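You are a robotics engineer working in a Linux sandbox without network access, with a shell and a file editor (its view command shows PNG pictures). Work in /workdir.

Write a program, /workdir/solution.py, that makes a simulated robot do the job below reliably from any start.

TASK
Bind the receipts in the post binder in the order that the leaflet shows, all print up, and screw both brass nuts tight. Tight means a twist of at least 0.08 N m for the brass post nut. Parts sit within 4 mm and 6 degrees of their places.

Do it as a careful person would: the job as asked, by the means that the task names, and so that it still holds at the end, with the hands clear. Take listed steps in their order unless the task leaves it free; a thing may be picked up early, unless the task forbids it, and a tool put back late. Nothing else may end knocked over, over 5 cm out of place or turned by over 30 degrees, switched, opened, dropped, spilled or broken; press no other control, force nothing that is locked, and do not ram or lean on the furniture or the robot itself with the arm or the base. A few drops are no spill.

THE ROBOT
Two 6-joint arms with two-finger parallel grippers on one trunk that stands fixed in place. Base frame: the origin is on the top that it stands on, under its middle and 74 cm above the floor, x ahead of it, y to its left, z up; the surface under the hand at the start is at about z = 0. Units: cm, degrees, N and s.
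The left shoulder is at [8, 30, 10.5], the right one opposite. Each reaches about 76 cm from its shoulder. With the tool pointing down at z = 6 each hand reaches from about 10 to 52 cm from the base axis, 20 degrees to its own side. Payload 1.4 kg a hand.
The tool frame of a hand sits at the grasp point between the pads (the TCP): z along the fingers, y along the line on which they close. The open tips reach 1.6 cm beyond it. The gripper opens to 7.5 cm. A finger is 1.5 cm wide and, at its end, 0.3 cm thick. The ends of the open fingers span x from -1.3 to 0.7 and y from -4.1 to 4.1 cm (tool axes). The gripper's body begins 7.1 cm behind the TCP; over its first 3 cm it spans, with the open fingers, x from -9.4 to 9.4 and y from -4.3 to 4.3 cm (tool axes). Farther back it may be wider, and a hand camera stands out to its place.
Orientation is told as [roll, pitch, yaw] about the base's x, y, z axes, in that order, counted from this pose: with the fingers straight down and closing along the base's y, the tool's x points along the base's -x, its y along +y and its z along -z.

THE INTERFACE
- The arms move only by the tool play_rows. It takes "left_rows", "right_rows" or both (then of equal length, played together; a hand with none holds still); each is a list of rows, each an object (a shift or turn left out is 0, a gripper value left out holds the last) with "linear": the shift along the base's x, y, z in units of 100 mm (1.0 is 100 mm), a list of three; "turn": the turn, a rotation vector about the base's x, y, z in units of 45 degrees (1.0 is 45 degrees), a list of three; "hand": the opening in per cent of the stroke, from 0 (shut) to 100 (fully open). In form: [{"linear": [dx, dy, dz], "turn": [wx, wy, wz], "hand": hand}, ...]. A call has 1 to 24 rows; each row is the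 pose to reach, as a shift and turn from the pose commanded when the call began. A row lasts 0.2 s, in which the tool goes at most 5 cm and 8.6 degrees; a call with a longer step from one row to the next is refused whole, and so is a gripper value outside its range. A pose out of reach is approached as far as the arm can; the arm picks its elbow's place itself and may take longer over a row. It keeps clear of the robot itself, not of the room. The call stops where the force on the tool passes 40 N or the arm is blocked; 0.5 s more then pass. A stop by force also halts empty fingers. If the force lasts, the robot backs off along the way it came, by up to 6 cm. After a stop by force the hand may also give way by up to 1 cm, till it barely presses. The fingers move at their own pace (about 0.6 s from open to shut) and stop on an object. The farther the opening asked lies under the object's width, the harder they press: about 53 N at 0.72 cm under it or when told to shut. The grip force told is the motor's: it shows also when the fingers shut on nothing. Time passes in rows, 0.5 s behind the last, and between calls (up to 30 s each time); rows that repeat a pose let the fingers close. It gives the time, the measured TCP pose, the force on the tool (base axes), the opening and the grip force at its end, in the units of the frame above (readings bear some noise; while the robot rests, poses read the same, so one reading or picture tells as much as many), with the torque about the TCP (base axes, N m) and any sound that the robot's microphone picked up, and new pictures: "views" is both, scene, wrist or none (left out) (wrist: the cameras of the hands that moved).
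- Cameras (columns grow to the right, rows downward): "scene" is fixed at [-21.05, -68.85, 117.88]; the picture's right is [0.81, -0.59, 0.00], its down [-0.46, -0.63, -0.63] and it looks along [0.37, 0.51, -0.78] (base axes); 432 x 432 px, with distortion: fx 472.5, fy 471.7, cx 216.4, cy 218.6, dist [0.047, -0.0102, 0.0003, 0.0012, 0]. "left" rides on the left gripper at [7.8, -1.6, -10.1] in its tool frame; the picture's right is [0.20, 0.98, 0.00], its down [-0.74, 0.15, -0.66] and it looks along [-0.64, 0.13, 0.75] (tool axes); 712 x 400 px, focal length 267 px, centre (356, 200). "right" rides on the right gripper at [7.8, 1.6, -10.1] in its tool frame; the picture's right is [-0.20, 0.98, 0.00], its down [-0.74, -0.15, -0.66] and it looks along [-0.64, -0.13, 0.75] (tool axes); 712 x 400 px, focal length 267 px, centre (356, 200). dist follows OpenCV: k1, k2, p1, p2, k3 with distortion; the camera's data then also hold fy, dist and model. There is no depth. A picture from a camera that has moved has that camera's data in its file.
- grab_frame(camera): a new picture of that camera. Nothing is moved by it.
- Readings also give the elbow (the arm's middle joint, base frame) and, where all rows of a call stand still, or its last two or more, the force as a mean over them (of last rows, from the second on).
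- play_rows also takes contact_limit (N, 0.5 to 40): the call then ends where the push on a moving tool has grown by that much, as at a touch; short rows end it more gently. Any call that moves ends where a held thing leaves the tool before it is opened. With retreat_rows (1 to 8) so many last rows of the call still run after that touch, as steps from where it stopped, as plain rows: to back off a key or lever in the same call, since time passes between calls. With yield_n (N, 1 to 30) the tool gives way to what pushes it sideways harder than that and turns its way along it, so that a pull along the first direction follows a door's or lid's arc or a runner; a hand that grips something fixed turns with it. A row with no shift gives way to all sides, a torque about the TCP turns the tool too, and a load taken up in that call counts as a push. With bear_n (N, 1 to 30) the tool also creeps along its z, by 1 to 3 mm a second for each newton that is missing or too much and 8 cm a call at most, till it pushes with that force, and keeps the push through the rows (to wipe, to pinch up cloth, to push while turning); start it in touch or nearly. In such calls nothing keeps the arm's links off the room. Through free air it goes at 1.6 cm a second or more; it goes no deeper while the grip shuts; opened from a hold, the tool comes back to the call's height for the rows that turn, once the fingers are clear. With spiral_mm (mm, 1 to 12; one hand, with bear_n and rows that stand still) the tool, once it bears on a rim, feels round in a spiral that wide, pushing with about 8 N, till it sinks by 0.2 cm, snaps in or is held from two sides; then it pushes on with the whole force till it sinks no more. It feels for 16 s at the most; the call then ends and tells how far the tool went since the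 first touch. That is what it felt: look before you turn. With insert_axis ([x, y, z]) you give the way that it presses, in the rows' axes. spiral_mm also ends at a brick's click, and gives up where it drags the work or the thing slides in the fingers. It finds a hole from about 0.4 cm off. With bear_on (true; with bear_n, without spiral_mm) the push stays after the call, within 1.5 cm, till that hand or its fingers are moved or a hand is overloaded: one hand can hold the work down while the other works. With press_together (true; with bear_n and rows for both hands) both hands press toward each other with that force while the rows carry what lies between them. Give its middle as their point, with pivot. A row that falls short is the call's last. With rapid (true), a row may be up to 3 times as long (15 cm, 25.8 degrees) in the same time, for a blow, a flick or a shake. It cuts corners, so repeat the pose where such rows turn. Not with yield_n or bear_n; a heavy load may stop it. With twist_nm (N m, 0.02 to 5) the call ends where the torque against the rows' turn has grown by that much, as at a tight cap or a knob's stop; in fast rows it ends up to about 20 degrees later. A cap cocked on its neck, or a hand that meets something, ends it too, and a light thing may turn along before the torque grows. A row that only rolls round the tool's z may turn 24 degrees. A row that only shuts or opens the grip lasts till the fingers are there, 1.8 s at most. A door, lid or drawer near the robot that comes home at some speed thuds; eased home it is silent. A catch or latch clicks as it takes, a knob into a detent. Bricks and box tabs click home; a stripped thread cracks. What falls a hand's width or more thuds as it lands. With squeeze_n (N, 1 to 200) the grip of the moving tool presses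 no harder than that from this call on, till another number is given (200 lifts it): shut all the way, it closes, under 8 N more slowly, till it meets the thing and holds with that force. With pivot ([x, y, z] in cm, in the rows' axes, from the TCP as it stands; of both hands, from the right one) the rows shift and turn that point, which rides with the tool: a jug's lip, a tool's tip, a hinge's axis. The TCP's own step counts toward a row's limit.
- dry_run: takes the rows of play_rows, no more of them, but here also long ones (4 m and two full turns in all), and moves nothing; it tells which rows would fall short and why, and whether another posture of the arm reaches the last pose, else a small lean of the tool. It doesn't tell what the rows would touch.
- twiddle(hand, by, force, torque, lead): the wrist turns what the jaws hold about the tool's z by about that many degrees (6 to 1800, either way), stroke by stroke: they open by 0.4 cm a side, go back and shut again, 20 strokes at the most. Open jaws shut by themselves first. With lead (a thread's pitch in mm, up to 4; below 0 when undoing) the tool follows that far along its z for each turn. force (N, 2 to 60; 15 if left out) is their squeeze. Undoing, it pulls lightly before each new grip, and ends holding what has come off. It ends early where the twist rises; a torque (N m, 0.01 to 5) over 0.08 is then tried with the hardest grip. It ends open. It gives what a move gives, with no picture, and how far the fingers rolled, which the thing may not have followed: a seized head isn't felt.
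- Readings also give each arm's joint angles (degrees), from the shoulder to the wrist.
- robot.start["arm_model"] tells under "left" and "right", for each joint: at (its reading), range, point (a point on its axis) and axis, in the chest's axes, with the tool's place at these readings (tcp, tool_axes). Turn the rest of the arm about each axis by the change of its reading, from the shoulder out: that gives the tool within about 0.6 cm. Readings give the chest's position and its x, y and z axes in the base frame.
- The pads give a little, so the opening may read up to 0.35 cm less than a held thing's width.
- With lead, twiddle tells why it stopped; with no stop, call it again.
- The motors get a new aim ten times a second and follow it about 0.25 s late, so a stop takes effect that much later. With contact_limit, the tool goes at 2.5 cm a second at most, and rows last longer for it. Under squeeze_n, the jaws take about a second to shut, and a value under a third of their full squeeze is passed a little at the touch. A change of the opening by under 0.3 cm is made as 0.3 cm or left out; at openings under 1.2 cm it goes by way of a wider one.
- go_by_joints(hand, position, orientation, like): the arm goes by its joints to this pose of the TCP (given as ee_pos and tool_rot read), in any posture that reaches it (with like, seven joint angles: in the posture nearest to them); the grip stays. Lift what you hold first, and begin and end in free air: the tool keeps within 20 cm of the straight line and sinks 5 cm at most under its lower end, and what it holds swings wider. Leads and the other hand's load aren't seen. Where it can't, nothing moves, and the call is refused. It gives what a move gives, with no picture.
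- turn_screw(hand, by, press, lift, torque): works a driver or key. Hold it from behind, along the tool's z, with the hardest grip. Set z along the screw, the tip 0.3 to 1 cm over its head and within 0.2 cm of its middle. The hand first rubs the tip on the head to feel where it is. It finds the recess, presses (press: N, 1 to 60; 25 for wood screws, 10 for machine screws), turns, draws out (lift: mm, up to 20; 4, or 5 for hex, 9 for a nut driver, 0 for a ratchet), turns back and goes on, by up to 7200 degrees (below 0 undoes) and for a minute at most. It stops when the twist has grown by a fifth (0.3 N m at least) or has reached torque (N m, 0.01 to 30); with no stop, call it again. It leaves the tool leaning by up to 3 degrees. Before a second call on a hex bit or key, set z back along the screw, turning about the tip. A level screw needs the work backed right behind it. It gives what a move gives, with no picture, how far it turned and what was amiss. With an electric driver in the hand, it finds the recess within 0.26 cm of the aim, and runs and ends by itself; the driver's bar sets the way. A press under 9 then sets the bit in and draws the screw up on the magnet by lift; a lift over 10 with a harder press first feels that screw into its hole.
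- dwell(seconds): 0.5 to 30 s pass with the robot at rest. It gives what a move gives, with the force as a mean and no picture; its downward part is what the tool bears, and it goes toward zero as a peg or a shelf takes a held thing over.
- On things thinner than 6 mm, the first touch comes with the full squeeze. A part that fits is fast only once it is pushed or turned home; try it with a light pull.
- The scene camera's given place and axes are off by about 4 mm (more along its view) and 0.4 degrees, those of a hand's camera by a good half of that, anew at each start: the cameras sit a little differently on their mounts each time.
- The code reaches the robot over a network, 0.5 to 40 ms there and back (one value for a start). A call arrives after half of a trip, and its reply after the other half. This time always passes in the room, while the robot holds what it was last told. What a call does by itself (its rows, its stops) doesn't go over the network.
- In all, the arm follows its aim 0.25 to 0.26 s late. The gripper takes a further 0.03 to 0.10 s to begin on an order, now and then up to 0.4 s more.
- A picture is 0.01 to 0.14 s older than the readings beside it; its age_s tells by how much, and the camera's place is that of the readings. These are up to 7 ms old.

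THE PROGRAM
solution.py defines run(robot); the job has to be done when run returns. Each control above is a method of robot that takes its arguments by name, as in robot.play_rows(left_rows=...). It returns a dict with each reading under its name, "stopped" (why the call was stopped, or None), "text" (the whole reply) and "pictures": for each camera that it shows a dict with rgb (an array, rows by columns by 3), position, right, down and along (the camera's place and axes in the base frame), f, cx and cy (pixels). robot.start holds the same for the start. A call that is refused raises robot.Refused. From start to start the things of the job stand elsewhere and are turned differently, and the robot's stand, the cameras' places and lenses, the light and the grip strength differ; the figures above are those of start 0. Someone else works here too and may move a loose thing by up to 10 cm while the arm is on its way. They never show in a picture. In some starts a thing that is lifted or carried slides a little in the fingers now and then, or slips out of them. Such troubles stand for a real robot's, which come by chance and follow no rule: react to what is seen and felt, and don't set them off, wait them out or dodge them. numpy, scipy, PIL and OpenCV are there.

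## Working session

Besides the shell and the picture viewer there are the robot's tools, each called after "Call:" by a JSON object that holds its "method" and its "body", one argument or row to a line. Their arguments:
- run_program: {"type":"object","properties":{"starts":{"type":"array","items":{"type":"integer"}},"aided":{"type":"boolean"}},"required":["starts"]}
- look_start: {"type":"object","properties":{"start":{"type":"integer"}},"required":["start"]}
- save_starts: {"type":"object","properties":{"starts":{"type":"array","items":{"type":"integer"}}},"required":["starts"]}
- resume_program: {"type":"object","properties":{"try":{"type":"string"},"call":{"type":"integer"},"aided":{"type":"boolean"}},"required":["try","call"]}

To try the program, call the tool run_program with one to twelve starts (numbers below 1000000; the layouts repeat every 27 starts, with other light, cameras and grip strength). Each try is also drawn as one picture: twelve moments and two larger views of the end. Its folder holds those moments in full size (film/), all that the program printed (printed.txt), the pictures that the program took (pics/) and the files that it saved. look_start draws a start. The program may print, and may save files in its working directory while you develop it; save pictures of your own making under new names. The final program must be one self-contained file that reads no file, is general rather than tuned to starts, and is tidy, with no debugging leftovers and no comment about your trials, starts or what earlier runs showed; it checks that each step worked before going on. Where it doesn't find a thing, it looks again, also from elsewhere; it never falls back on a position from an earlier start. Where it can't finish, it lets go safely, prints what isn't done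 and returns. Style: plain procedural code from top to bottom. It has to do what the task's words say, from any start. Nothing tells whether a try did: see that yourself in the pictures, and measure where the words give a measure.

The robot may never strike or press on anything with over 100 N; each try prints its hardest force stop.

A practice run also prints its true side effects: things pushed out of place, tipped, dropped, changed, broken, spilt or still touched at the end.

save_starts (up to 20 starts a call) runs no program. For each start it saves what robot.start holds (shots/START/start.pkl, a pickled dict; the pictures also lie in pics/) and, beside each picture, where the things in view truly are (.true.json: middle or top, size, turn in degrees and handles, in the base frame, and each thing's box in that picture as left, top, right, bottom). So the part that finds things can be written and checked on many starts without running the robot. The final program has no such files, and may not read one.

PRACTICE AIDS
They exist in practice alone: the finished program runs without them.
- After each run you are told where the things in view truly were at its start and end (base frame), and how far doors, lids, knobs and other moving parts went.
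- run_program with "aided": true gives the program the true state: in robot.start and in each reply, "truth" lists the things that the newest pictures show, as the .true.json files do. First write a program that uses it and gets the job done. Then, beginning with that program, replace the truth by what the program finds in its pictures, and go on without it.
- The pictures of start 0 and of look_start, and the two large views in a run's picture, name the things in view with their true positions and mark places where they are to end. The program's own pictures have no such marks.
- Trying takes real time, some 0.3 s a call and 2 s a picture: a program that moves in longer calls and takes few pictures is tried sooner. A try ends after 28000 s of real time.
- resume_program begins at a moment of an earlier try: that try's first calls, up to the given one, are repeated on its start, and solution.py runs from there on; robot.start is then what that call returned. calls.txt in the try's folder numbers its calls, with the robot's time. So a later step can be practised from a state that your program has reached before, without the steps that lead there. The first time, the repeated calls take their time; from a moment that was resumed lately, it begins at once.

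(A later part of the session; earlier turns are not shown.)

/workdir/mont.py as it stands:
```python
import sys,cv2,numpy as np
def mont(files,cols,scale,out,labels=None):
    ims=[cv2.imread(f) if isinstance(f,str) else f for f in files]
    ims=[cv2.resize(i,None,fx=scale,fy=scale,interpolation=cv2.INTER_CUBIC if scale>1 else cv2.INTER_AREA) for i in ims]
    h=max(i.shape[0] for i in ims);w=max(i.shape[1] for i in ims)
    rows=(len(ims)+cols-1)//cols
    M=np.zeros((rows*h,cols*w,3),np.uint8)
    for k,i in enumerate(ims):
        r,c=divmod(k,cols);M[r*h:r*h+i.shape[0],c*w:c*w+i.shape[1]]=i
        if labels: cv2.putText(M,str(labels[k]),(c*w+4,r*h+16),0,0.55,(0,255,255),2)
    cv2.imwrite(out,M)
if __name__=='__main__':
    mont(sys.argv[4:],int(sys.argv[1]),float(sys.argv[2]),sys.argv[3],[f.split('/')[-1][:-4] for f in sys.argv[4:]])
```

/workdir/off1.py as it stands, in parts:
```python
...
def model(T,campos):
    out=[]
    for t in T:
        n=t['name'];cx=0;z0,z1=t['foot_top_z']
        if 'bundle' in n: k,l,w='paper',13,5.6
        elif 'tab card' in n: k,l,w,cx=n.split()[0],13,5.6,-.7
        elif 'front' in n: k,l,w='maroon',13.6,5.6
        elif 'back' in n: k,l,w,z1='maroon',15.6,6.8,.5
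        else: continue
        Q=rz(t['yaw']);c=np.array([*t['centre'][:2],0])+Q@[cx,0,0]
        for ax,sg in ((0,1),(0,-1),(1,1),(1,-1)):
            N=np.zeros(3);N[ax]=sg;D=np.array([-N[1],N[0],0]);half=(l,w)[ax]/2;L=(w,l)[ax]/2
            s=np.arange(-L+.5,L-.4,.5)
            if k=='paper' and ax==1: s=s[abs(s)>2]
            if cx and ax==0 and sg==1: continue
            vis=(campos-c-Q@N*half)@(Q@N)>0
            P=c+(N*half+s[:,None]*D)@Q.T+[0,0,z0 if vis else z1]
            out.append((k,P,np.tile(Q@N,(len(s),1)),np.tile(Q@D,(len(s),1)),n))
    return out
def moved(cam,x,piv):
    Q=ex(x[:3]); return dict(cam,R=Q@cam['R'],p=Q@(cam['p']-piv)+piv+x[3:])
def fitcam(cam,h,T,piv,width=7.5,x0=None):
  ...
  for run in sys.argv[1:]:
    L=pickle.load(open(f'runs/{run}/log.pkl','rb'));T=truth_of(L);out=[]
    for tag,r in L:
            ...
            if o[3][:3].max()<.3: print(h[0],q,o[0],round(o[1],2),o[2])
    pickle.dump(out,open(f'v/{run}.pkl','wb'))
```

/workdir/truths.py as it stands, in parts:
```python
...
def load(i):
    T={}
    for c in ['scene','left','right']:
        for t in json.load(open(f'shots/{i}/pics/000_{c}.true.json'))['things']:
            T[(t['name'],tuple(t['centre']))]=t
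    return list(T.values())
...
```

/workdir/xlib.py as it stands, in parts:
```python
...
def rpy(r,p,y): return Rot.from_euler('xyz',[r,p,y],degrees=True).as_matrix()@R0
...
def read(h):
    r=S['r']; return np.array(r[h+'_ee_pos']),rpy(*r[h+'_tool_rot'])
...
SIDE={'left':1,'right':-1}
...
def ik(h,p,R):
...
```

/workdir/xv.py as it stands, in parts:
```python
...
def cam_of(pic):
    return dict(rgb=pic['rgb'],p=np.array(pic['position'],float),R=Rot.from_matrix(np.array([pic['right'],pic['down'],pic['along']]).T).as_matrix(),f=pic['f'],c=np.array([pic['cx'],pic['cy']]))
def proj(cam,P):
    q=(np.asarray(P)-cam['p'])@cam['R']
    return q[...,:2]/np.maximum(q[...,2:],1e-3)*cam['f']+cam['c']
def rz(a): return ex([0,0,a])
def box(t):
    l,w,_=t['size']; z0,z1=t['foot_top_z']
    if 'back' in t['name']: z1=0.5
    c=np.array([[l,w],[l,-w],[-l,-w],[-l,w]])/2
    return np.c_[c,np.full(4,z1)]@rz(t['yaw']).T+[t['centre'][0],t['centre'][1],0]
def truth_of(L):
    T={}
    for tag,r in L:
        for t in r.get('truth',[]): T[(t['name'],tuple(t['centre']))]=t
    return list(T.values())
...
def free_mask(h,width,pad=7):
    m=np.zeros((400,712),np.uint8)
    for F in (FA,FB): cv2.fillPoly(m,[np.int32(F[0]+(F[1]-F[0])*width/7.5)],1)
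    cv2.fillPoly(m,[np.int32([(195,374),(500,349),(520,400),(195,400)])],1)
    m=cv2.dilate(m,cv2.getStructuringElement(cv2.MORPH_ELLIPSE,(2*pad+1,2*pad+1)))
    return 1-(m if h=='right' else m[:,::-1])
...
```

```bash
cd /workdir; cat > off3.py <<'E'
from xv import *
from off1 import *
from mont import mont
import collections
acc=collections.defaultdict(list)
SC=40
gx,gy=np.meshgrid((np.arange(720)-360)/SC,-(np.arange(320)-160)/SC)
for run in ('007_start0','007_start3'):
    O=[o for o in pickle.load(open(f'v/{run}.pkl','rb')) if o['res']<1]
    L=pickle.load(open(f'runs/{run}/log.pkl','rb'));T=truth_of(L)
    for o in O:
        cam=moved(o['cam'],o['x'],o['piv']);free=free_mask(o['h'],7.5)
        for t in T:
            n=t['name']
            if not any(k in n for k in('bundle','tab card','binder','strip')): continue
            c=np.array(t['centre'])
            if np.linalg.norm(c-cam['p'])>27: continue
            cm=cam
            if 'strip' not in n:
                f=fitcam(cam,o['h'],[t],o['piv'],x0=np.zeros(6))
                if f is None or f[1]>.5 or f[3][3:].max()>.6 or f[2]<35: continue
                cm=moved(cam,f[0],o['piv'])
            z=.5 if 'back' in n else t['foot_top_z'][1]
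            P=np.dstack([gx+(-.7 if 'card' in n else 0),gy,0*gx])@rz(t['yaw']).T+[c[0],c[1],z]
            uv=proj(cm,P).astype(np.float32)
            im=cv2.remap(cam['rgb'],uv[...,0],uv[...,1],cv2.INTER_CUBIC);m=cv2.remap(free,uv[...,0],uv[...,1],cv2.INTER_NEAREST)
            acc['bundle' if 'bundle' in n else n].append((im,m))
ims=[]
for n,v in sorted(acc.items()):
    A=np.array([np.where(m[...,None]>0,im,np.nan) for im,m in v]);A=np.nan_to_num(np.nanmedian(A,0)).astype(np.uint8)[...,::-1].copy()
    np.save(f"v/ortho_{n.replace(' ','_')}.npy",A)
    for k in range(-8,9):
        for j in range(-3,4): cv2.circle(A,(360+k*SC,160+j*SC),1,(255,255,0),-1)
    ims.append(A);print(n,len(v))
mont(ims,3,.85,'v/a.png')
E
python3 -W ignore off3.py
```

```text
binder back board 16
blue tab card 1
bundle 10
orange tab card 1
red tab card 2
steel clamp strip 3
```

View /workdir/v/a.png

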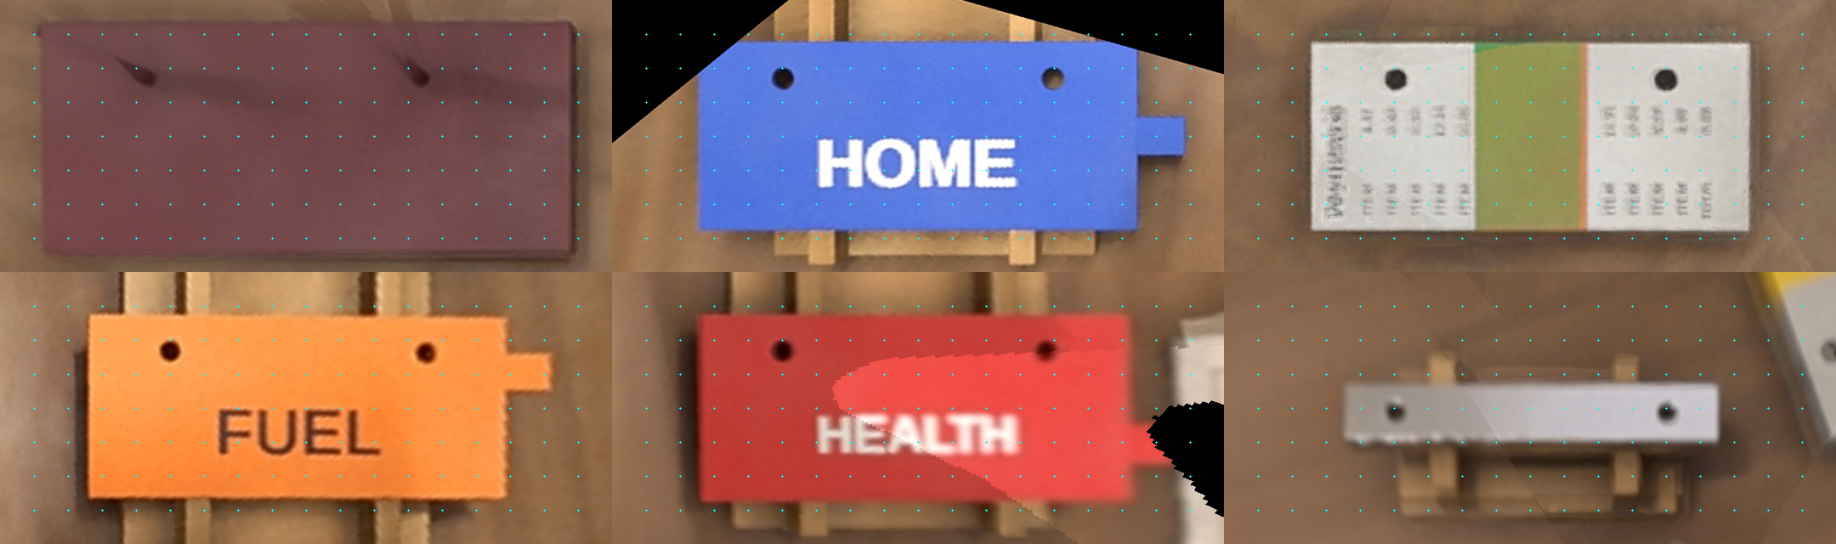

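```bash
cd /workdir
python3 - <<'E'
from xv import *
from mont import mont
ims=[];SC=5
for s in (0,3,25,14,10,17,5,21):
    p=pickle.load(open(f'shots/{s}/start.pkl','rb'))['pictures']['scene'];cam=cam_of(p)
    yb={0:2.4,3:7.4,25:12.4,14:-22.6,10:7.4,17:37.4,5:27.4,21:-22.6}[s]
    Y,X=np.meshgrid(yb+90-np.arange(180*SC)/SC,80-np.arange(85*SC)/SC)
    q=(np.dstack([X,Y,0*X])-cam['p'])@cam['R'];n=q[...,:2]/q[...,2:];r2=(n**2).sum(-1,keepdims=True);d=p['dist']
    uv=(n*(1+d[0]*r2+d[1]*r2**2)*[p['f'],p['fy']]+cam['c']).astype(np.float32)
    im=cv2.remap(cam['rgb'],uv[...,0],uv[...,1],cv2.INTER_CUBIC)[...,::-1].copy()
    for x in range(0,80,10):
        for y in range(-80,90,10): cv2.circle(im,(int((90-y)*SC),int((80-x)*SC)),3 if y==0 or x==50 else 1,(255,255,0),-1)
    ims.append(im)
mont(ims,2,1,'v/a.png',[0,3,25,14,10,17,5,21])
E
```

```text
(no output)
```

View /workdir/v/a.png

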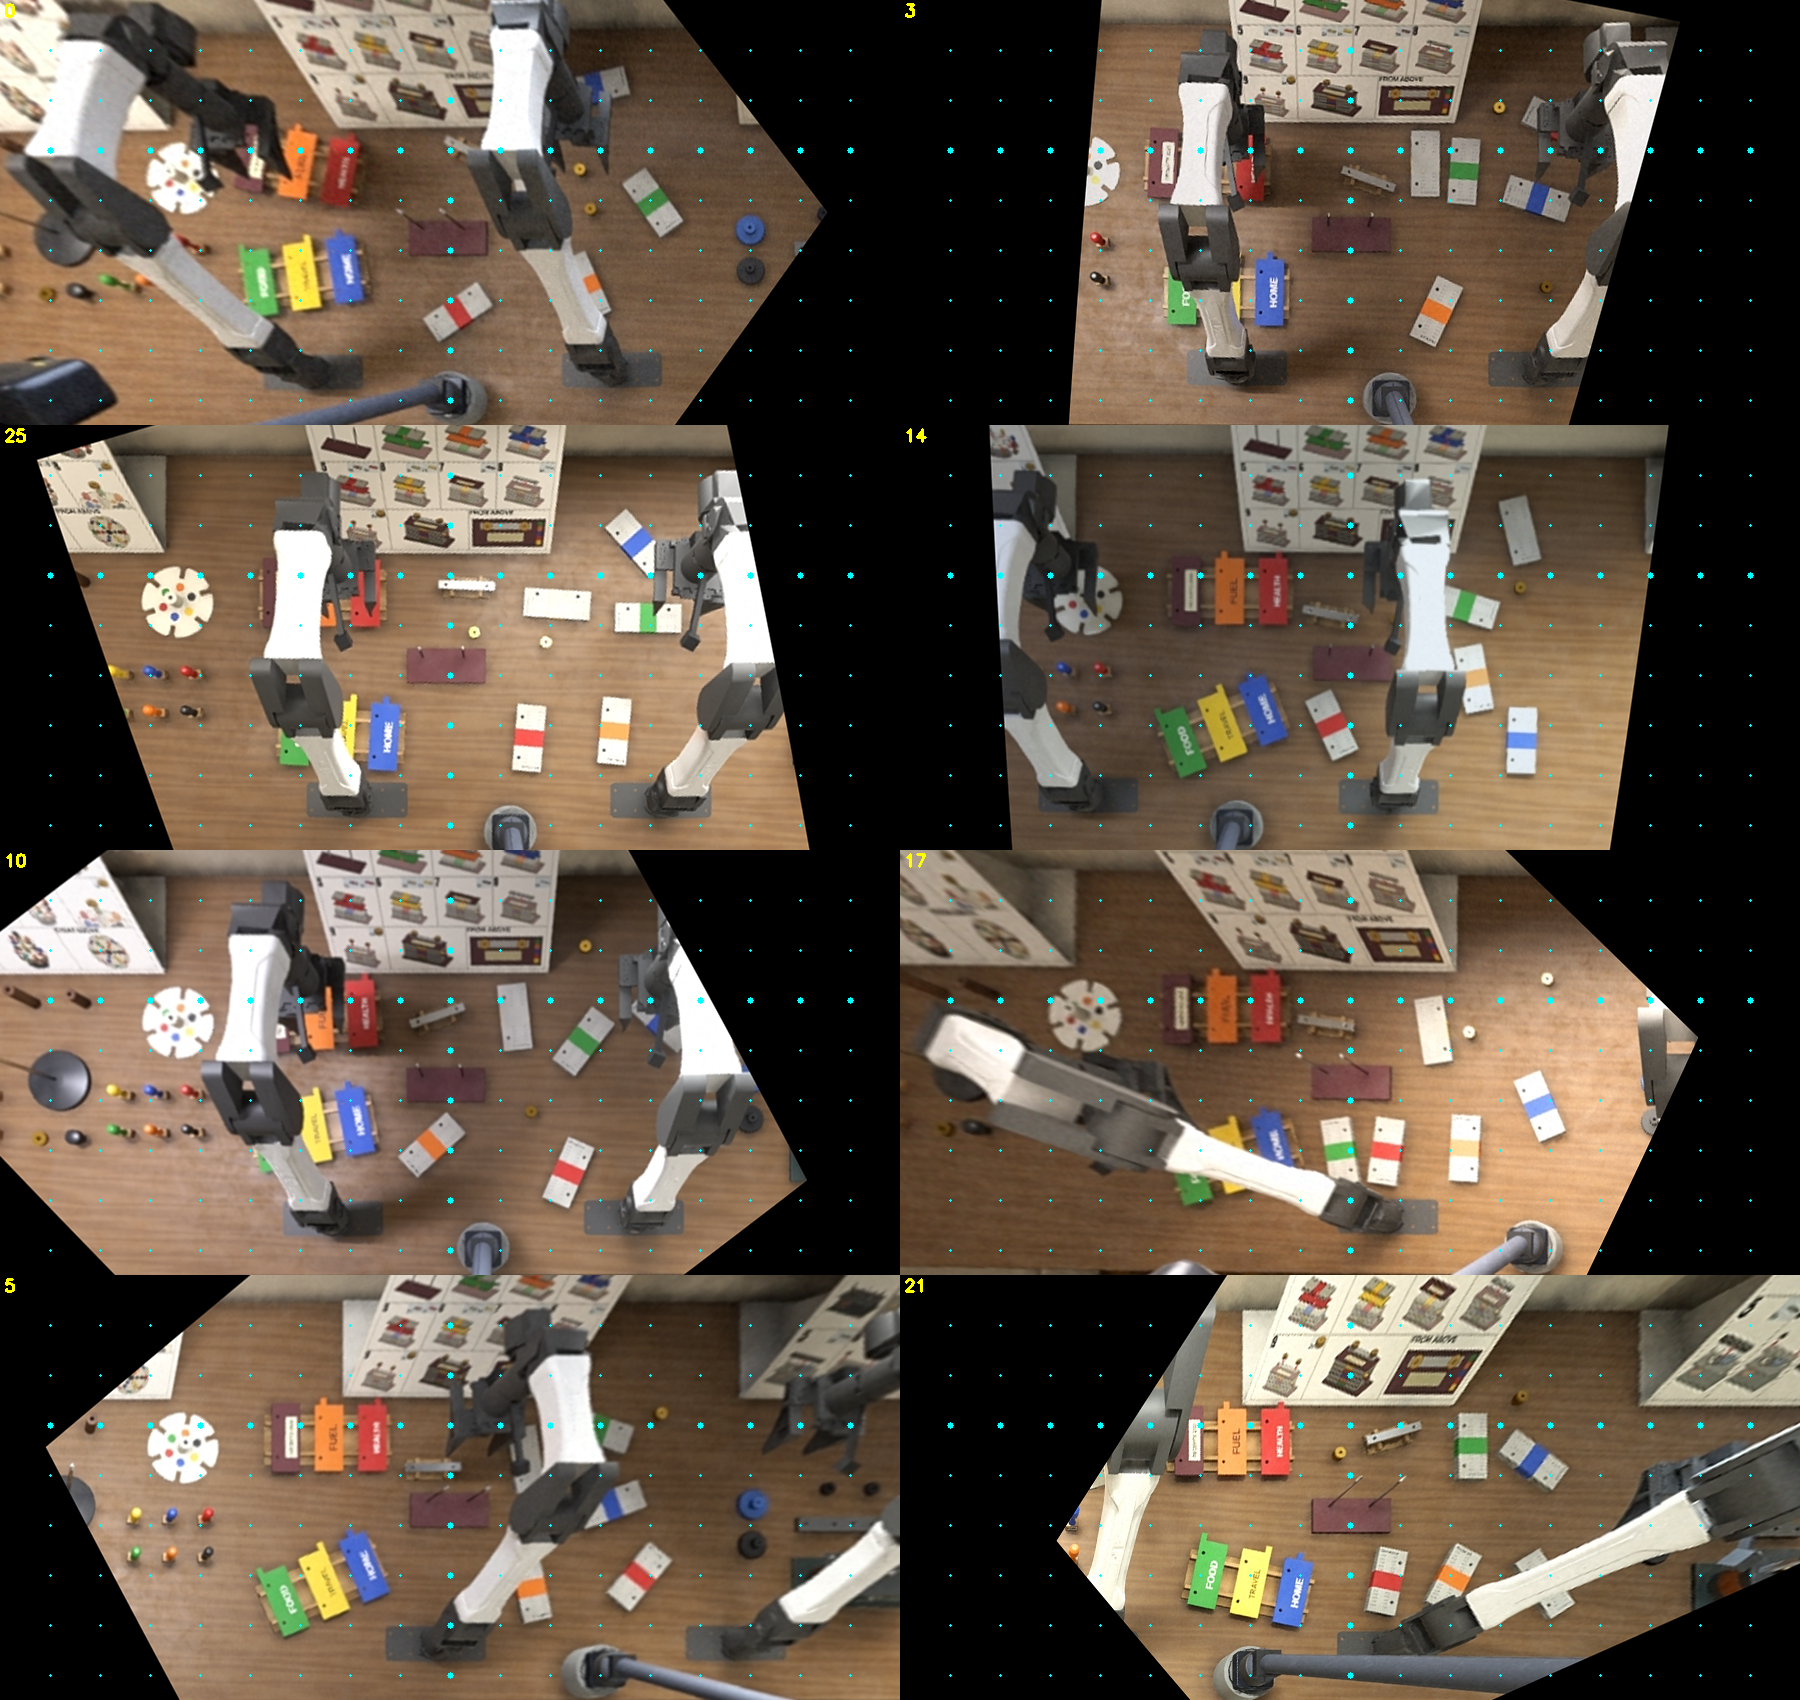

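```bash
cd /workdir
python3 - <<'E'
from xv import *
np.set_printoptions(precision=2,suppress=True,linewidth=200)
for run in ('007_start0','007_start3'):
  L=pickle.load(open(f'runs/{run}/log.pkl','rb'))
  for h in ('right','left'):
    rs=[r for t,r in L if 'cmd' in r and h in r.get('pictures',{})]
    C=np.array([ik(h,*r['cmd']) for r in rs]);Q=np.array([ik(h,r[h+'_ee_pos'],rpy(*r[h+'_tool_rot'])) for r in rs])
    E=(C-Q)[1:];D=np.diff(C,axis=0);rad=np.array([np.hypot(r[h+'_ee_pos'][0]-6,r[h+'_ee_pos'][1]-30*SIDE[h]) for r in rs])[1:]
    s=''
    for j in range(6):
        g=abs(D[:,j])>4;sg=np.sign(D[g,j]);A=np.c_[np.ones(g.sum()),sg];x=np.linalg.lstsq(A,E[g,j],rcond=None)[0]
        s+=f' | b {x[0]:.2f} lag {x[1]:.2f} sd {np.std(E[g,j]-A@x):.2f}'
    print(h,s)
    if run[-1]=='0' and h=='right': print(np.c_[rad,D[:,1:4],E[:,1:4]][np.argsort(rad)][::2])
p=pickle.load(open('shots/0/start.pkl','rb'))['pictures']['scene'];cam=cam_of(p)
for uv,y in (((820,255),23.7),((1115,470),-18.3),((703,490),23.7)):
    n=(np.array(uv)/3-.33-cam['c'])/cam['f'];n/=1+.047*n@n;d=cam['R']@[*n,1];print(cam['p']+d*(y-cam['p'][1])/d[1])
E
```

```text
right  | b -0.02 lag 0.18 sd 0.38 | b 0.20 lag 0.80 sd 0.46 | b -0.25 lag 1.00 sd 0.70 | b 0.15 lag 0.58 sd 0.67 | b -0.07 lag 0.87 sd 0.08 | b -0.11 lag 1.02 sd 0.35
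[[ 12.83 -23.99  13.3    3.92  -0.07   0.99   0.37]
 [ 17.13 -27.58  13.17  12.8   -0.4    0.82   1.2 ]
 [ 21.64 -25.29  21.74   5.48  -0.51   0.7    0.86]
 [ 24.65  -8.25   5.06  11.32  -1.02   1.25   0.58]
 [ 27.94  21.54 -21.82   6.28   1.07  -1.05   0.42]
 [ 29.69  -9.9   12.45   7.81   0.41  -0.31   0.25]
 [ 31.33 -15.87  17.9   -7.    -1.48   1.26  -1.15]
 [ 31.48  19.72 -18.19  -6.48   1.07  -1.17  -0.78]
 [ 34.46  13.84 -12.47   0.27   0.33   0.79  -0.53]
 [ 35.19  61.84 -50.84   0.     1.36  -2.44   1.44]
 [ 35.74   7.98 -13.04  -7.28   1.42  -2.29  -0.18]
 [ 36.64  43.51 -34.44  -5.85   1.38  -1.77   1.18]]
left  | b -0.04 lag 0.23 sd 0.26 | b 0.14 lag 0.55 sd 0.60 | b -0.19 lag 0.73 sd 0.79 | b -0.01 lag 0.64 sd 0.55 | b 0.62 lag 0.02 sd 0.00 | b -0.06 lag 1.01 sd 0.48
right  | b -0.00 lag 0.29 sd 0.25 | b 0.17 lag 0.69 sd 0.44 | b -0.20 lag 0.82 sd 0.52 | b 0.12 lag 0.57 sd 0.39 | b -0.01 lag 0.79 sd 0.06 | b 0.02 lag 0.76 sd 0.18
left  | b 0.07 lag 0.31 sd 0.38 | b 0.21 lag 0.55 sd 0.42 | b -0.23 lag 0.77 sd 0.68 | b -0.07 lag 0.57 sd 0.51 | b 0.65 lag -0.05 sd 0.00 | b -0.07 lag 0.91 sd 0.54
[68.69 23.7  26.88]
[ 67.25 -18.3   28.89]
[54.06 23.7   0.75]
```

```bash
cd /workdir; df -h /workdir | tail -1; mkdir -p src; cat > src/a_core.py <<'E'
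"""Binds the receipts in the post binder.  Units: cm, degrees, N.  Poses are 4 x 4 matrices."""
import cv2
import numpy as np
from scipy.spatial.transform import Rotation

# ---------------------------------------------------------------- the robot

SIDE = {"left": 1, "right": -1}
DOWN = np.diag([-1.0, 1.0, -1.0, 1.0])
LIMITS = np.array([[-148, 173], [-88, 118], [2, 175], [-88, 88], [2, 178], [-118, 118]], float)
LAG = np.array([0.3, 1.0, 1.0, 0.8, 0.85, 0.9])  # how far friction keeps a joint behind its command
SLACK = np.array([0.25, 0.08, 0.08, 0.15, 0.3, 0.2])  # play between a motor and its link
FINGER_END = 1.6
FINGER_MIDDLE = -0.2

arms = {}
room = {}


class Trouble(Exception):
    """A step did not work."""


# ---------------------------------------------------------------- geometry

def shift(x=0.0, y=0.0, z=0.0):
    pose = np.eye(4)
    pose[:3, 3] = x, y, z
    return pose


def turn(x=0.0, y=0.0, z=0.0):
    pose = np.eye(4)
    pose[:3, :3] = cv2.Rodrigues(np.radians([x, y, z]))[0]
    return pose


def nudge(step):
    return shift(*step[:3]) @ turn(*step[3:])


def turn_of(pose):
    return Rotation.from_matrix(pose[:3, :3]).as_rotvec(degrees=True)


def yaw_of(pose):
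    return np.degrees(np.arctan2(pose[1, 0], pose[0, 0]))


def wrap(angle):
    return (angle + 180) % 360 - 180


def inverse(pose):
    return np.linalg.inv(pose)


def carry(pose, points):
    return np.asarray(points) @ pose[:3, :3].T + pose[:3, 3]


def lying(x, y, z, yaw):
    return shift(x, y, z) @ turn(z=yaw)


def levelled(pose, z):
    return lying(pose[0, 3], pose[1, 3], z, yaw_of(pose))


def slopes(function, at, step=1e-3):
    """The value of a vector function and its Jacobian."""
    value = function(at)
    return value, np.stack([(function(at + step * unit) - value) / step for unit in np.eye(len(at))], axis=-1)


# ---------------------------------------------------------------- kinematics

def links(hand, q):
    """The frames of the elbow, the wrist's pitch joint and the tool."""
    side = SIDE[hand]
    elbow = shift(6, 30 * side, 10.5) @ turn(z=-side * q[0]) @ shift(x=2) @ turn(y=q[1]) @ shift(z=26.4)
    wrist = elbow @ turn(y=q[2]) @ shift(-6, 0, 24.5) @ turn(y=q[3])
    tool = wrist @ shift(z=7.4) @ turn(x=-side * (q[4] - 90)) @ turn(z=-side * q[5]) @ shift(4.4, 0, 16.63)
    return elbow, wrist, tool


def forward(hand, q):
    return links(hand, q)[2]


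def backward(hand, pose):
    """The joint angles for a tool pose, or None if the arm is too short."""
    side = SIDE[hand]
    x, y, z = carry(pose, [-4.4, 0, -16.63]) - [6, 30 * side, 10.5]
    swing = np.degrees(np.arctan2(y, x))
    local = turn(z=-swing) @ pose
    sideways = np.degrees(np.arcsin(np.clip(-local[1, 2], -1, 1)))
    pitch = np.arctan2(local[0, 2], local[2, 2]) % (2 * np.pi)
    out, up = np.hypot(x, y) - 2 - 7.4 * np.sin(pitch), z - 7.4 * np.cos(pitch)
    upper, lower = 26.4, np.hypot(6, 24.5)
    cosine = (out ** 2 + up ** 2 - upper ** 2 - lower ** 2) / (2 * upper * lower)
    if abs(cosine) > 1:
        return None
    bend = np.arccos(cosine)
    shoulder = np.degrees(np.arctan2(out, up) - np.arctan2(lower * np.sin(bend), upper + lower * cosine))
    elbow = np.degrees(bend + np.arctan2(6, 24.5))
    pitch = np.degrees(pitch)
    roll = yaw_of(turn(x=-sideways) @ turn(y=-pitch) @ local)
    return np.array([-side * swing, shoulder, elbow, pitch - shoulder - elbow, 90 - side * sideways, -side * roll])


def tool_pose(hand):
    """Where the tool truly is: its readings with the offsets that the pictures have shown."""
    return forward(hand, arms[hand]["q"] + arms[hand]["offset"])


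def joints_for(hand, pose):
    """The joint readings at which the tool is truly at this pose, or None."""
    q = backward(hand, pose)
    return None if q is None else q - arms[hand]["offset"]


def leeway(q):
    """How many degrees the joints are from their ends, and the elbow from being straight."""
    if q is None:
        return -99.0
    return min((q - LIMITS[:, 0]).min(), (LIMITS[:, 1] - q).min(), (q[2] - 22) / 3)


# ---------------------------------------------------------------- moving

def read_pose(reply, hand):
    pose = shift(*reply[hand + "_ee_pos"])
    pose[:3, :3] = Rotation.from_euler("xyz", reply[hand + "_tool_rot"], degrees=True).as_matrix()
    return pose @ DOWN


def take_readings(reply):
    for hand, arm in arms.items():
        q = backward(hand, read_pose(reply, hand))
        arm["q"] = np.delete(reply[hand + "_joint angles"], 2) if q is None else q
        arm["width"] = reply[hand + "_gripper_width"]


def start_arms(robot):
    room["robot"] = robot
    for hand, side in SIDE.items():
        mount = shift(7.81, -1.61 * side, -10.09)
        mount[:3, :3] = [[0.2030 * side, -0.7386, -0.6428], [0.9792, 0.1531 * side, 0.1332 * side], [0, -0.6565, 0.7543]]
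        arms[hand] = dict(aim=read_pose(robot.start, hand), bias=np.zeros(6), offset=np.zeros(6),
                          doubt=np.eye(6) * 2.0 ** 2, mount=mount, held=None)
    take_readings(robot.start)
    for arm in arms.values():
        arm["seen_at"] = arm["q"]


def play(hand, commands, opening=None, **options):
    """Sends the joint commands as rows.  False if they were cut short."""
    arm = arms[hand]
    aims = [arm["aim"]]
    for command in commands:
        first, last = aims[-1], forward(hand, np.clip(command, LIMITS[:, 0] + 0.7, LIMITS[:, 1] - 0.7))
        way, rotation = last[:3, 3] - first[:3, 3], turn_of(last @ inverse(first))
        count = int(max(np.linalg.norm(way) / 4.9, np.linalg.norm(rotation) / 8.4)) + 1
        for part in np.arange(1, count + 1) / count:
            aims.append(turn(*rotation * part) @ first)
            aims[-1][:3, 3] = first[:3, 3] + way * part
    for begin in range(1, len(aims), 24):
        rows = []
        for aim in aims[begin:begin + 24]:
            rows.append({"linear": ((aim - arm["aim"])[:3, 3] / 10).tolist(),
                         "turn": (turn_of(aim @ inverse(arm["aim"])) / 45).tolist()})
            if opening is not None:
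                rows[-1]["hand"] = float(np.clip(opening / 7.5 * 100, 0, 100))
        reply = room["robot"].play_rows(**{hand + "_rows": rows}, **options)
        take_readings(reply)
        arm["aim"] = aims[begin:begin + 24][-1]
        if reply["stopped"] or "out of reach" in reply["text"]:
            arm["aim"], arm["bias"] = read_pose(reply, hand), np.zeros(6)
            return False
    return True


def follow(hand, path, opening=None, free=True, fine=0.12):
    """Moves through joint readings, with each joint's command ahead by what its friction takes."""
    arm = arms[hand]
    last, push, commands = arm["q"], np.zeros(6), []
    for q in path:
        moves = np.abs(q - last) > fine
        push, last = np.where(moves, np.sign(q - last), push), np.where(moves, q, last)
        commands.append(q + arm["bias"] + push * LAG)
    if len(commands) > 2:
        commands.append(commands[-1])
    done = play(hand, commands, opening)
    if done and free:
        excess = backward(hand, arm["aim"]) - arm["q"] - arm["bias"] - push * LAG
        arm["bias"] += np.where(push != 0, excess, 0) * (0.5 if len(path) > 1 else 1.0)
    return done


def joint_line(hand, first, last, pace=1.0):
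    """Steps from one set of joint angles to another, slow at both ends."""
    a, b = forward(hand, first), forward(hand, last)
    size = max(np.linalg.norm((a - b)[:3, 3]) / 3.0, np.abs(last - first).max() / 5.5) / pace
    count = int(size + min(size, 1.0)) + 1
    parts = np.arange(1, count + 1) / count
    return [first + (last - first) * part for part in (parts + parts ** 2 * (3 - 2 * parts)) / 2]


def straight_line(hand, pose, pace=1.0):
    """Joint steps that take the tool straight to a pose near by."""
    first = tool_pose(hand)
    way, rotation = pose[:3, 3] - first[:3, 3], turn_of(pose @ inverse(first))
    count = int(max(np.linalg.norm(way) / 1.5, np.linalg.norm(rotation) / 4) / pace) + 1
    path = []
    for part in np.arange(1, count + 1) / count:
        between = turn(*rotation * part) @ first
        between[:3, 3] = first[:3, 3] + way * part
        path.append(joints_for(hand, between))
    if any(q is None for q in path):
        raise Trouble("out of reach")
    return path


def slide(hand, pose, opening=None, free=True, pace=1.0):
    return follow(hand, straight_line(hand, pose, pace), opening, free)


def settle(hand, pose, within=0.15, tries=4):
    """Corrects the joints until the tool is read at the pose."""
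    for _ in range(tries):
        error = inverse(pose) @ tool_pose(hand)
        if np.linalg.norm(error[:3, 3]) < within and np.linalg.norm(turn_of(error)) < 6 * within:
            break
        slide(hand, pose)


def set_fingers(hand, opening, squeeze=None):
    options = {} if squeeze is None else {"squeeze_n": squeeze}
    return play(hand, [backward(hand, arms[hand]["aim"])], opening, **options)
E
cat > src/b_vision.py <<'E'


# ---------------------------------------------------------------- the things

ORDER = ["green", "orange", "blue", "red", "yellow"]  # from the bottom up, each card under its bundle
REST_TOP = 1.3
POST_TOP = 8.3
POSTS = np.array([[-4.0, 1.7, 0.0], [4.0, 1.7, 0.0]])

# A thing's frame lies on its top face, midway between its holes, with x along it.
SHAPES = {
    "board": dict(size=(15.6, 6.8, 0.5), middle=0.7, colour="maroon", holes=[]),
    "bundle": dict(size=(13.0, 5.6, 0.9), middle=0.0, colour="paper", holes=POSTS),
    "cover": dict(size=(13.6, 5.6, 0.5), middle=0.0, colour="maroon", holes=POSTS),
    "strip": dict(size=(11.0, 1.6, 0.5), middle=0.0, colour="steel", holes=POSTS * [1, 0, 0]),
    "nut": dict(size=(2.2, 2.2, 0.75), middle=0.0, colour="brass", holes=[]),
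}
for number, colour in enumerate(ORDER):
    SHAPES[colour + " card"] = dict(size=(13.0, 5.6, 0.2), middle=0.0, colour=colour, holes=POSTS, tab=2.2 - 1.1 * number)

# Colours as log(red / green), log(blue / green).
WOOD = np.array([0.23, -0.24])
HUES = dict(paper=(0.01, -0.04), steel=(0.01, -0.02), red=(0.88, -0.04), orange=(0.55, -0.62), yellow=(0.1, -0.85),
            green=(-0.62, -0.55), blue=(-0.33, 0.62), maroon=(0.38, 0.05), brass=(0.25, -0.85))

# The outlines of the two fingers in the right hand's picture, shut and open.
FINGER_OUTLINES = np.array([
    [[(349, 163), (355, 180), (366, 317), (486, 313), (503, 350), (503, 400), (263, 400), (263, 354), (284, 283)],
     [(277, 175), (288, 193), (298, 327), (342, 327), (355, 360), (355, 400), (139, 400), (139, 364), (178, 293)]],
    [[(352, 163), (367, 200), (430, 282), (437, 312), (440, 366), (440, 400), (350, 400), (350, 340), (347, 175)],
     [(431, 148), (463, 182), (577, 265), (598, 293), (548, 366), (555, 400), (466, 400), (464, 340), (428, 160)]]])


# ---------------------------------------------------------------- seeing

def clear_of_fingers(hand, width):
    covered = np.zeros((400, 712), np.uint8)
    for shut, wide in FINGER_OUTLINES:
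        cv2.fillPoly(covered, [np.int32(shut + (wide - shut) * width / 7.5)], 1)
    cv2.fillPoly(covered, [np.int32([(195, 374), (500, 349), (520, 400), (195, 400)])], 1)
    covered = cv2.dilate(covered, cv2.getStructuringElement(cv2.MORPH_ELLIPSE, (15, 15)))
    covered[:3] = covered[-3:] = covered[:, :3] = covered[:, -3:] = 1
    return np.float32(1 - (covered if hand == "right" else covered[:, ::-1]))


def make_view(hand, picture):
    arm = arms[hand]
    smooth = cv2.GaussianBlur(np.float32(picture["rgb"]), (0, 0), 0.6)
    logs = np.log(smooth + 10)
    hue = logs[..., [0, 2]] - logs[..., [1]]
    wooden = np.float32(np.linalg.norm(hue - WOOD, axis=2) < 0.15)[::8, ::8] + 1e-3
    wood_light = cv2.GaussianBlur(logs[::8, ::8, 2] * wooden, (0, 0), 7) / cv2.GaussianBlur(wooden, (0, 0), 7)
    return dict(hand=hand, rgb=smooth, hue=hue, light=logs[..., 2] - cv2.resize(wood_light, (712, 400)),
                clear=clear_of_fingers(hand, arm["width"]), q=arm["q"], pose=tool_pose(hand) @ arm["mount"],
                focal=picture["f"], centre=np.array([picture["cx"], picture["cy"]]))


def look(hand):
    arm = arms[hand]
    travel = np.abs(arm["q"] - arm["seen_at"]).max()
    arm["doubt"] = arm["doubt"] + np.eye(6) * (0.004 * travel) ** 2
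    arm["seen_at"] = arm["q"]
    return make_view(hand, room["robot"].grab_frame(camera=hand)["pictures"][hand])


def pixels(view, points):
    local = carry(inverse(view["pose"]), points)
    return local[..., :2] / np.maximum(local[..., 2:], 1e-3) * view["focal"] + view["centre"]


def sample(image, at):
    grid = np.float32(np.clip(at, -9, 999)).reshape(-1, at.shape[-2], 2)
    values = cv2.remap(image, grid, None, cv2.INTER_LINEAR)
    return values.reshape(at.shape[:-1] + image.shape[2:])


def likeness(view, colour):
    """For each pixel, from 0 to 1, how much more it looks like this colour than like the table."""
    if colour not in view:
        axis = HUES[colour] - WOOD
        along = (view["hue"] - WOOD) @ axis / (axis @ axis)
        across = np.abs((view["hue"] - WOOD) @ [axis[1], -axis[0]]) / (axis @ axis)
        like = np.clip(1.3 * along, 0, 1) * np.clip(2 - 2.5 * across / np.maximum(along, 0.6), 0, 1)
        if colour == "paper":
            like *= np.clip(view["light"] / 0.4 + 0.2, 0, 1)
        view[colour] = np.float32(like)
    return view[colour]


def masks_of(shape, yaw, cell):
    """Templates of a thing's face and of the margin round it, seen from above."""
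    length, width, _ = shape["size"]
    count = int(np.hypot(length + 2, width + 2) / 2 / cell)
    steps = np.arange(-count, count + 1) * cell
    x, y = carry(turn(z=-yaw), np.dstack([*np.meshgrid(steps, steps), np.zeros((len(steps),) * 2)])).T[:2]
    x, y = x.T, y.T
    outside = np.maximum(np.abs(x) - length / 2, np.abs(y) - width / 2)
    if shape["colour"] == "brass":
        outside = np.hypot(x, y) - length / 2
    face, margin = outside < -0.1, (outside > 0.2) & (outside < 1.1)
    if shape["colour"] == "paper":
        face &= np.abs(x) > 1.8
    return np.float32(face / face.sum()), np.float32(margin / margin.sum())


def candidates(view, shape, top, middle, reach, most=4, cell=0.3):
    """Rough poses at which a thing of this shape may lie with its top at this height, the best first."""
    steps = np.arange(-reach - 8, reach + 8, cell)
    grid = np.dstack([*np.meshgrid(middle[0] + steps, middle[1] + steps), np.full((len(steps),) * 2, top)])
    at = pixels(view, grid)
    rays = grid - view["pose"][:3, 3]
    seen = sample(view["clear"], at) * (np.linalg.norm(rays[..., :2], axis=2) < -2.3 * rays[..., 2])
    seen = np.float32(seen)
    like = sample(likeness(view, shape["colour"]), at) * seen
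    if shape["colour"] == "brass":
        like = np.maximum(like, sample(np.float32(np.clip(view["light"] / 0.3 - 0.7, 0, 1)), at) * seen)
    best, best_yaw = np.zeros_like(like), np.zeros_like(like)
    for yaw in [0] if shape["colour"] == "brass" else range(0, 180, 6):
        face, margin = masks_of(shape, yaw, cell)
        face_seen, margin_seen, on_face, on_margin = (cv2.filter2D(image, -1, mask, borderType=cv2.BORDER_CONSTANT)
                                                      for image in (seen, like) for mask in (face, margin))
        contrast = on_face / (face_seen + 0.01) - 1.3 * on_margin / (margin_seen + 0.01)
        score = contrast * np.clip(face_seen / 0.7, 0, 1)
        best_yaw[score > best] = yaw
        best = np.maximum(best, score)
    best[np.abs(grid[..., :2] - middle[:2]).max(axis=2) > reach] = 0
    found = []
    while len(found) < most and best.max() > 0.25:
        peak = np.unravel_index(best.argmax(), best.shape)
        found.append(lying(*grid[peak], best_yaw[peak]) @ shift(x=-shape["middle"]))
        best[np.linalg.norm(grid - grid[peak], axis=2) < shape["size"][1] * 0.9] = 0
    return found


def circle(middle, radius, count):
    angles = np.linspace(0, 2 * np.pi, count, endpoint=False)
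    outward = np.c_[np.cos(angles), np.sin(angles), np.zeros(count)]
    return middle + radius * outward, outward


def outline(shape, eye, whole_body):
    """Points on a thing's edges, with their outward directions: of its top face or, seen from eye, its whole body."""
    length, width, height = shape["size"]
    if shape["colour"] == "brass":
        points, outward = circle(np.zeros(3), length / 2, 32)
    else:
        points, outward = [], []
        for sign in (-1, 1):
            for x in np.arange(-length / 2 + 0.4, length / 2 - 0.3, 0.3):
                if shape["colour"] != "paper" or abs(x) > 1.9:
                    points.append([x + shape["middle"], sign * width / 2, 0])
                    outward.append([0, sign, 0])
            for y in np.linspace(0.3 - width / 2, width / 2 - 0.3, int(width / 0.25)):
                if sign < 0 or abs(y - shape.get("tab", 99)) > 0.8:
                    points.append([sign * length / 2 + shape["middle"], y, 0])
                    outward.append([sign, 0, 0])
        points, outward = np.array(points), np.array(outward, float)
    if whole_body:
        points[((eye - points) * outward).sum(axis=1) > 0, 2] = -height
    return points, outward


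def hole_rims(shape):
    rims = [circle(hole, 0.33, 14) for hole in shape["holes"]]
    return np.vstack([rim[0] for rim in rims]), -np.vstack([rim[1] for rim in rims])


def find_edges(view, pose, points, outward, reach, image, signed):
    """Searches across each edge point for the step in the image: where it is, which way is across, and how strong."""
    at = pixels(view, carry(pose, points))
    sideways = np.cross(outward, np.where(np.abs(outward[:, 2:]) < 0.5, [0, 0, 1], [1, 0, 0]))
    tangent = pixels(view, carry(pose, points + 0.02 * sideways)) - at
    across = tangent[:, ::-1] * [1, -1] / (np.linalg.norm(tangent, axis=1, keepdims=True) + 1e-9)
    across *= np.sign(((pixels(view, carry(pose, points + 0.02 * outward)) - at) * across).sum(axis=1, keepdims=True))
    window = 5 if signed else 3
    steps = np.arange(-2 * reach - window, 2 * reach + window + 1) / 2
    lines = at[:, None] + steps[None, :, None] * across[:, None]
    along = across[:, None, ::-1] * [1, -1]
    profile = np.atleast_3d(sum(sample(image, lines + k * along) for k in (-1, 0, 1)) / 3)
    sums = np.cumsum(np.pad(profile, ((0, 0), (1, 0), (0, 0))), axis=1)
    k = np.arange(window, len(steps) - window)
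    fall = (sums[:, k] - sums[:, k - window] - sums[:, k + window + 1] + sums[:, k + 1]) / window
    response = fall[..., 0] if signed else np.linalg.norm(fall, axis=2)
    peak = (response * (1 - 0.4 * (steps[k] / reach) ** 2)).argmax(axis=1)
    rows, inner = np.arange(len(at)), np.clip(peak, 1, len(k) - 2)
    before, strength, after = response[rows, inner - 1], response[rows, inner], response[rows, inner + 1]
    offset = steps[k][inner] + 0.25 * np.clip((before - after) / np.minimum(before - 2 * strength + after, -1e-6), -2, 2)
    seen = sample(view["clear"], at[None])[0] > 0.99
    return at + offset[:, None] * across, across, strength * (peak == inner) * seen, seen


def solve(residuals, step, spread, rounds=3, scale=0.5):
    """Robust least squares in pixels, with a prior of this spread on the unknowns.  Gives them and their covariance."""
    prior = np.diag(1 / np.square(spread))
    for _ in range(rounds):
        value, jacobian = slopes(residuals, step)
        weighted = jacobian.T / (1 + (value / scale) ** 2)
        covariance = np.linalg.inv(weighted @ jacobian + prior)
        step = step - covariance @ (weighted @ value + prior @ step)
    return step, covariance


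def fit(view, shape, guess, spread, reaches=(12, 8, 5)):
    """Fits a thing's outline to the picture.  Gives its pose, how much of the outline agrees, and how much is in view."""
    step = np.zeros(6)
    for number, reach in enumerate([*reaches, 3, 2, 2]):
        rough = number < len(reaches)
        pose = guess @ nudge(step)
        eye = carry(inverse(pose), view["pose"][:3, 3])
        points, outward = outline(shape, eye, shape["colour"] in ORDER + ["maroon"])
        if rough:
            image, least = likeness(view, shape["colour"]), 0.25
            if shape["colour"] == "paper":
                image = view["light"]
        else:
            image, least = view["rgb"], 7
            if len(shape["holes"]):
                points, outward = (np.vstack(pair) for pair in zip((points, outward), hole_rims(shape)))
        edges, across, strength, seen = find_edges(view, pose, points, outward, reach, image, rough)
        good = strength > least

        def residuals(trial):
            return ((pixels(view, carry(guess @ nudge(trial), points[good])) - edges[good]) * across[good]).sum(axis=1)

        step, covariance = solve(residuals, step, spread, scale=reach / 4)
    agreeing = (np.abs(residuals(step)) < 0.9).sum()
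    return dict(pose=guess @ nudge(step), covariance=covariance, agree=agreeing / max(seen.sum(), 1), seen=seen.mean())


def spot(view, image, pose, middle, radius):
    """The mean of an image over a disc on a thing's face, or None if that is hidden."""
    points = np.vstack([circle(np.array(middle), radius * part, 8)[0] for part in (0.5, 1)])
    at = pixels(view, carry(pose, points))[None]
    return sample(image, at)[0].mean(axis=0) if sample(view["clear"], at).min() > 0.99 else None


def hole_contrast(view, pose, holes):
    """How plainly a hole shows at the plainer of these places."""
    contrasts = [0.0]
    for hole in holes:
        inside = spot(view, view["rgb"], pose, hole, 0.2)
        rim = pixels(view, carry(pose, circle(hole, 0.65, 12)[0]))[None]
        if inside is not None:
            contrasts.append(np.linalg.norm(np.log((np.median(sample(view["rgb"], rim)[0], axis=0) + 10) / (inside + 10))))
    return max(contrasts)


def band_colour(view, pose):
    """The colour of a bundle's band, or None if it is hidden.  The yellow band may look as pale as the paper."""
    hues = [spot(view, view["hue"], pose, (0, y, 0), 0.6) for y in (-2, -1, 0, 1, 2)]
    hues = [hue for hue in hues if hue is not None]
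    if not hues:
        return None
    hue = np.median(hues, axis=0) - HUES["paper"]
    if np.linalg.norm(hue) < 0.15:
        return "yellow"
    return max(ORDER, key=lambda colour: hue @ HUES[colour] / np.linalg.norm(HUES[colour]))


def learn_offsets(view, found, top):
    """Corrects the arm's joint offsets by a thing that is known to lie level with its top at this height."""
    hand = view["hand"]
    arm = arms[hand]
    in_camera = inverse(view["pose"]) @ found["pose"]

    def unevenness(change):
        pose = forward(hand, view["q"] + change[:6]) @ arm["mount"] @ in_camera @ nudge(change[6:])
        return np.array([pose[2, 3] - top, np.degrees(pose[2, 0]), np.degrees(pose[2, 1])])

    error, jacobian = slopes(unevenness, np.r_[arm["offset"], np.zeros(6)])
    by_joint, by_fit = jacobian[:, :6], jacobian[:, 6:]
    noise = by_fit @ found["covariance"] @ by_fit.T + by_joint * SLACK ** 2 @ by_joint.T + np.diag([0.1, 0.3, 0.3]) ** 2
    weight = np.linalg.inv(by_joint @ arm["doubt"] @ by_joint.T + noise)
    if error @ weight @ error > 20:
        return False
    gain = arm["doubt"] @ by_joint.T @ weight
    arm["offset"] = arm["offset"] - gain @ error
    arm["doubt"] = arm["doubt"] - gain @ by_joint @ arm["doubt"]
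    view["pose"] = forward(hand, view["q"] + arm["offset"]) @ arm["mount"]
    found["pose"] = view["pose"] @ in_camera
    return True
E
cat > dv.py <<'E'
import importlib.util,pickle,sys,glob,json,numpy as np,cv2,types,time
np.set_printoptions(precision=2,suppress=True,linewidth=200)
S=types.ModuleType('S')
exec(compile(''.join(open(f).read() for f in sorted(glob.glob('/workdir/src/[a-y]_*.py'))),'sol','exec'),S.__dict__)
from mont import mont
def draw(im,view,shape,pose,col=(255,255,0),sc=1):
    p,_=S.outline(shape,S.carry(S.inverse(pose),view['pose'][:3,3]),False)
    if len(shape['holes']): p=np.vstack([p,S.hole_rims(shape)[0]])
    for u in S.pixels(view,S.carry(pose,p)):
        if abs(u).max()<2000: cv2.circle(im,tuple(np.int32(((u+.5)*sc-.5)*8)),4,col,-1,cv2.LINE_AA,3)
def bgr(view): return np.uint8(np.clip(view['rgb'][...,::-1],0,255)).copy()
E
cat > t1.py <<'E'
from dv import *
from xv import truth_of
import collections
for run in sys.argv[1:]:
  L=pickle.load(open(f'runs/{run}/log.pkl','rb'));T=truth_of(L)
  S.start_arms(types.SimpleNamespace(start=L[0][1]));ims=[];st=collections.defaultdict(list)
  t0=time.time()
  for tag,r in L:
    for h,pic in r.get('pictures',{}).items():
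        if h=='scene': continue
        S.take_readings(r);a=S.arms[h];a['doubt']=a['doubt']+np.eye(6)*(.004*abs(a['q']-a['seen_at']).max())**2;a['seen_at']=a['q']
        v=S.make_view(h,pic);im=bgr(v);mid=v['pose'][:3,3]+v['pose'][:3,2]*[15,15,0]
        for n,sh in S.SHAPES.items():
            top=sh['size'][2]+(S.REST_TOP if n in('cover','strip') or 'card' in n else 0)
            for g in S.candidates(v,sh,top,mid,28):
                sp=[1,1,1,4,4,5] if n not in('nut','strip') else [1,1,.3,1,1,5]
                f=S.fit(v,sh,g,sp)
                if len(sh['holes']) and n!='strip':
                    c=[S.hole_contrast(v,f['pose']@S.turn(z=a),sh['holes']) for a in (0,180)]
                    if c[1]>c[0]: f=S.fit(v,sh,f['pose']@S.turn(z=180),sp,(4,))
                    c=sorted(c)
                else: c=[0,S.hole_contrast(v,f['pose'],sh['holes'] if n=='strip' else [np.zeros(3)])]
                key={'board':'back','cover':'front'}.get(n,n.replace(' card',' tab'))
                d=[(np.linalg.norm(S.carry(f['pose'],[sh['middle']+.7*('card' in n),0,0])[:2]-t['centre'][:2]),t['name']) for t in T if key in t['name']]
                ok=min(d)[0]<3
                acc=f['agree']>.6 and f['seen']>.5
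                if acc and n not in('nut','strip'): acc=S.learn_offsets(v,f,top)
                st[n.split()[-1],ok].append((f['agree'],f['seen'],*c,acc))
                if n=='bundle' and ok and acc and S.band_colour(v,f['pose'])!=min(d)[1].split()[0]: print('band',S.band_colour(v,f['pose']),min(d))
                draw(im,v,sh,f['pose'],(0,255,0) if acc and ok else (0,0,255) if acc else (255,255,0) if ok else (255,0,255))
        ims.append(im)
  print(time.time()-t0,len(ims),[S.arms[h]['offset'] for h in S.arms])
  for k,x in sorted(st.items()):
    x=np.array(x);print(k,len(x),'agree',np.percentile(x[:,0],[0,25,50,75,100]),'hole',np.percentile(x[:,3],[0,25,50,100]),'acc',x[:,4].sum())
  mont(ims[::3][:15],3,.85,'v/a.png')
E
python3 t1.py 007_start3
```

```text
/dev/vda        252G  1.8G   80G   3% /
band None (np.float64(1.0376106900728768), 'green banded receipt bundle')
band None (np.float64(1.6632109813315166), 'red banded receipt bundle')
287.5420711040497 50 [array([ 0.  , -0.25, -0.11,  1.31,  2.27,  5.57]), array([ 0.  ,  0.24, -0.71,  4.04,  2.04,  2.24])]
('board', np.False_) 78 agree [0.09 0.41 0.52 0.65 0.97] hole [0.   0.   0.01 1.1 ] acc 10.0
('board', np.True_) 25 agree [0.7  0.85 0.94 0.97 0.99] hole [0.   0.01 0.02 0.27] acc 18.0
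('bundle', np.False_) 133 agree [0.08 0.44 0.55 0.68 1.  ] hole [0.   0.05 0.09 2.37] acc 18.0
('bundle', np.True_) 67 agree [0.61 1.   1.   1.   1.  ] hole [0.13 1.57 2.31 3.35] acc 59.0
('card', np.False_) 273 agree [0.12 0.37 0.48 0.62 1.  ] hole [0.   0.03 0.08 3.29] acc 36.0
('card', np.True_) 56 agree [0.15 0.58 0.91 0.95 1.  ] hole [0.   0.12 0.85 2.77] acc 32.0
('cover', np.False_) 124 agree [0.11 0.37 0.51 0.69 0.91] hole [0.01 0.04 0.09 0.95] acc 4.0
('cover', np.True_) 6 agree [0.48 0.57 0.72 0.87 0.96] hole [0.01 0.01 0.25 1.7 ] acc 2.0
('nut', np.False_) 184 agree [0.11 0.38 0.44 0.56 0.89] hole [0.   0.01 0.03 0.71] acc 32.0
('nut', np.True_) 15 agree [0.57 0.81 0.97 1.   1.  ] hole [0.   0.04 1.47 2.9 ] acc 10.0
('strip', np.False_) 116 agree [0.13 0.39 0.48 0.63 0.95] hole [0.   0.03 0.07 1.48] acc 30.0
('strip', np.True_) 84 agree [0.58 0.76 0.94 0.98 1.  ] hole [0.01 0.36 1.13 2.78] acc 81.0
```

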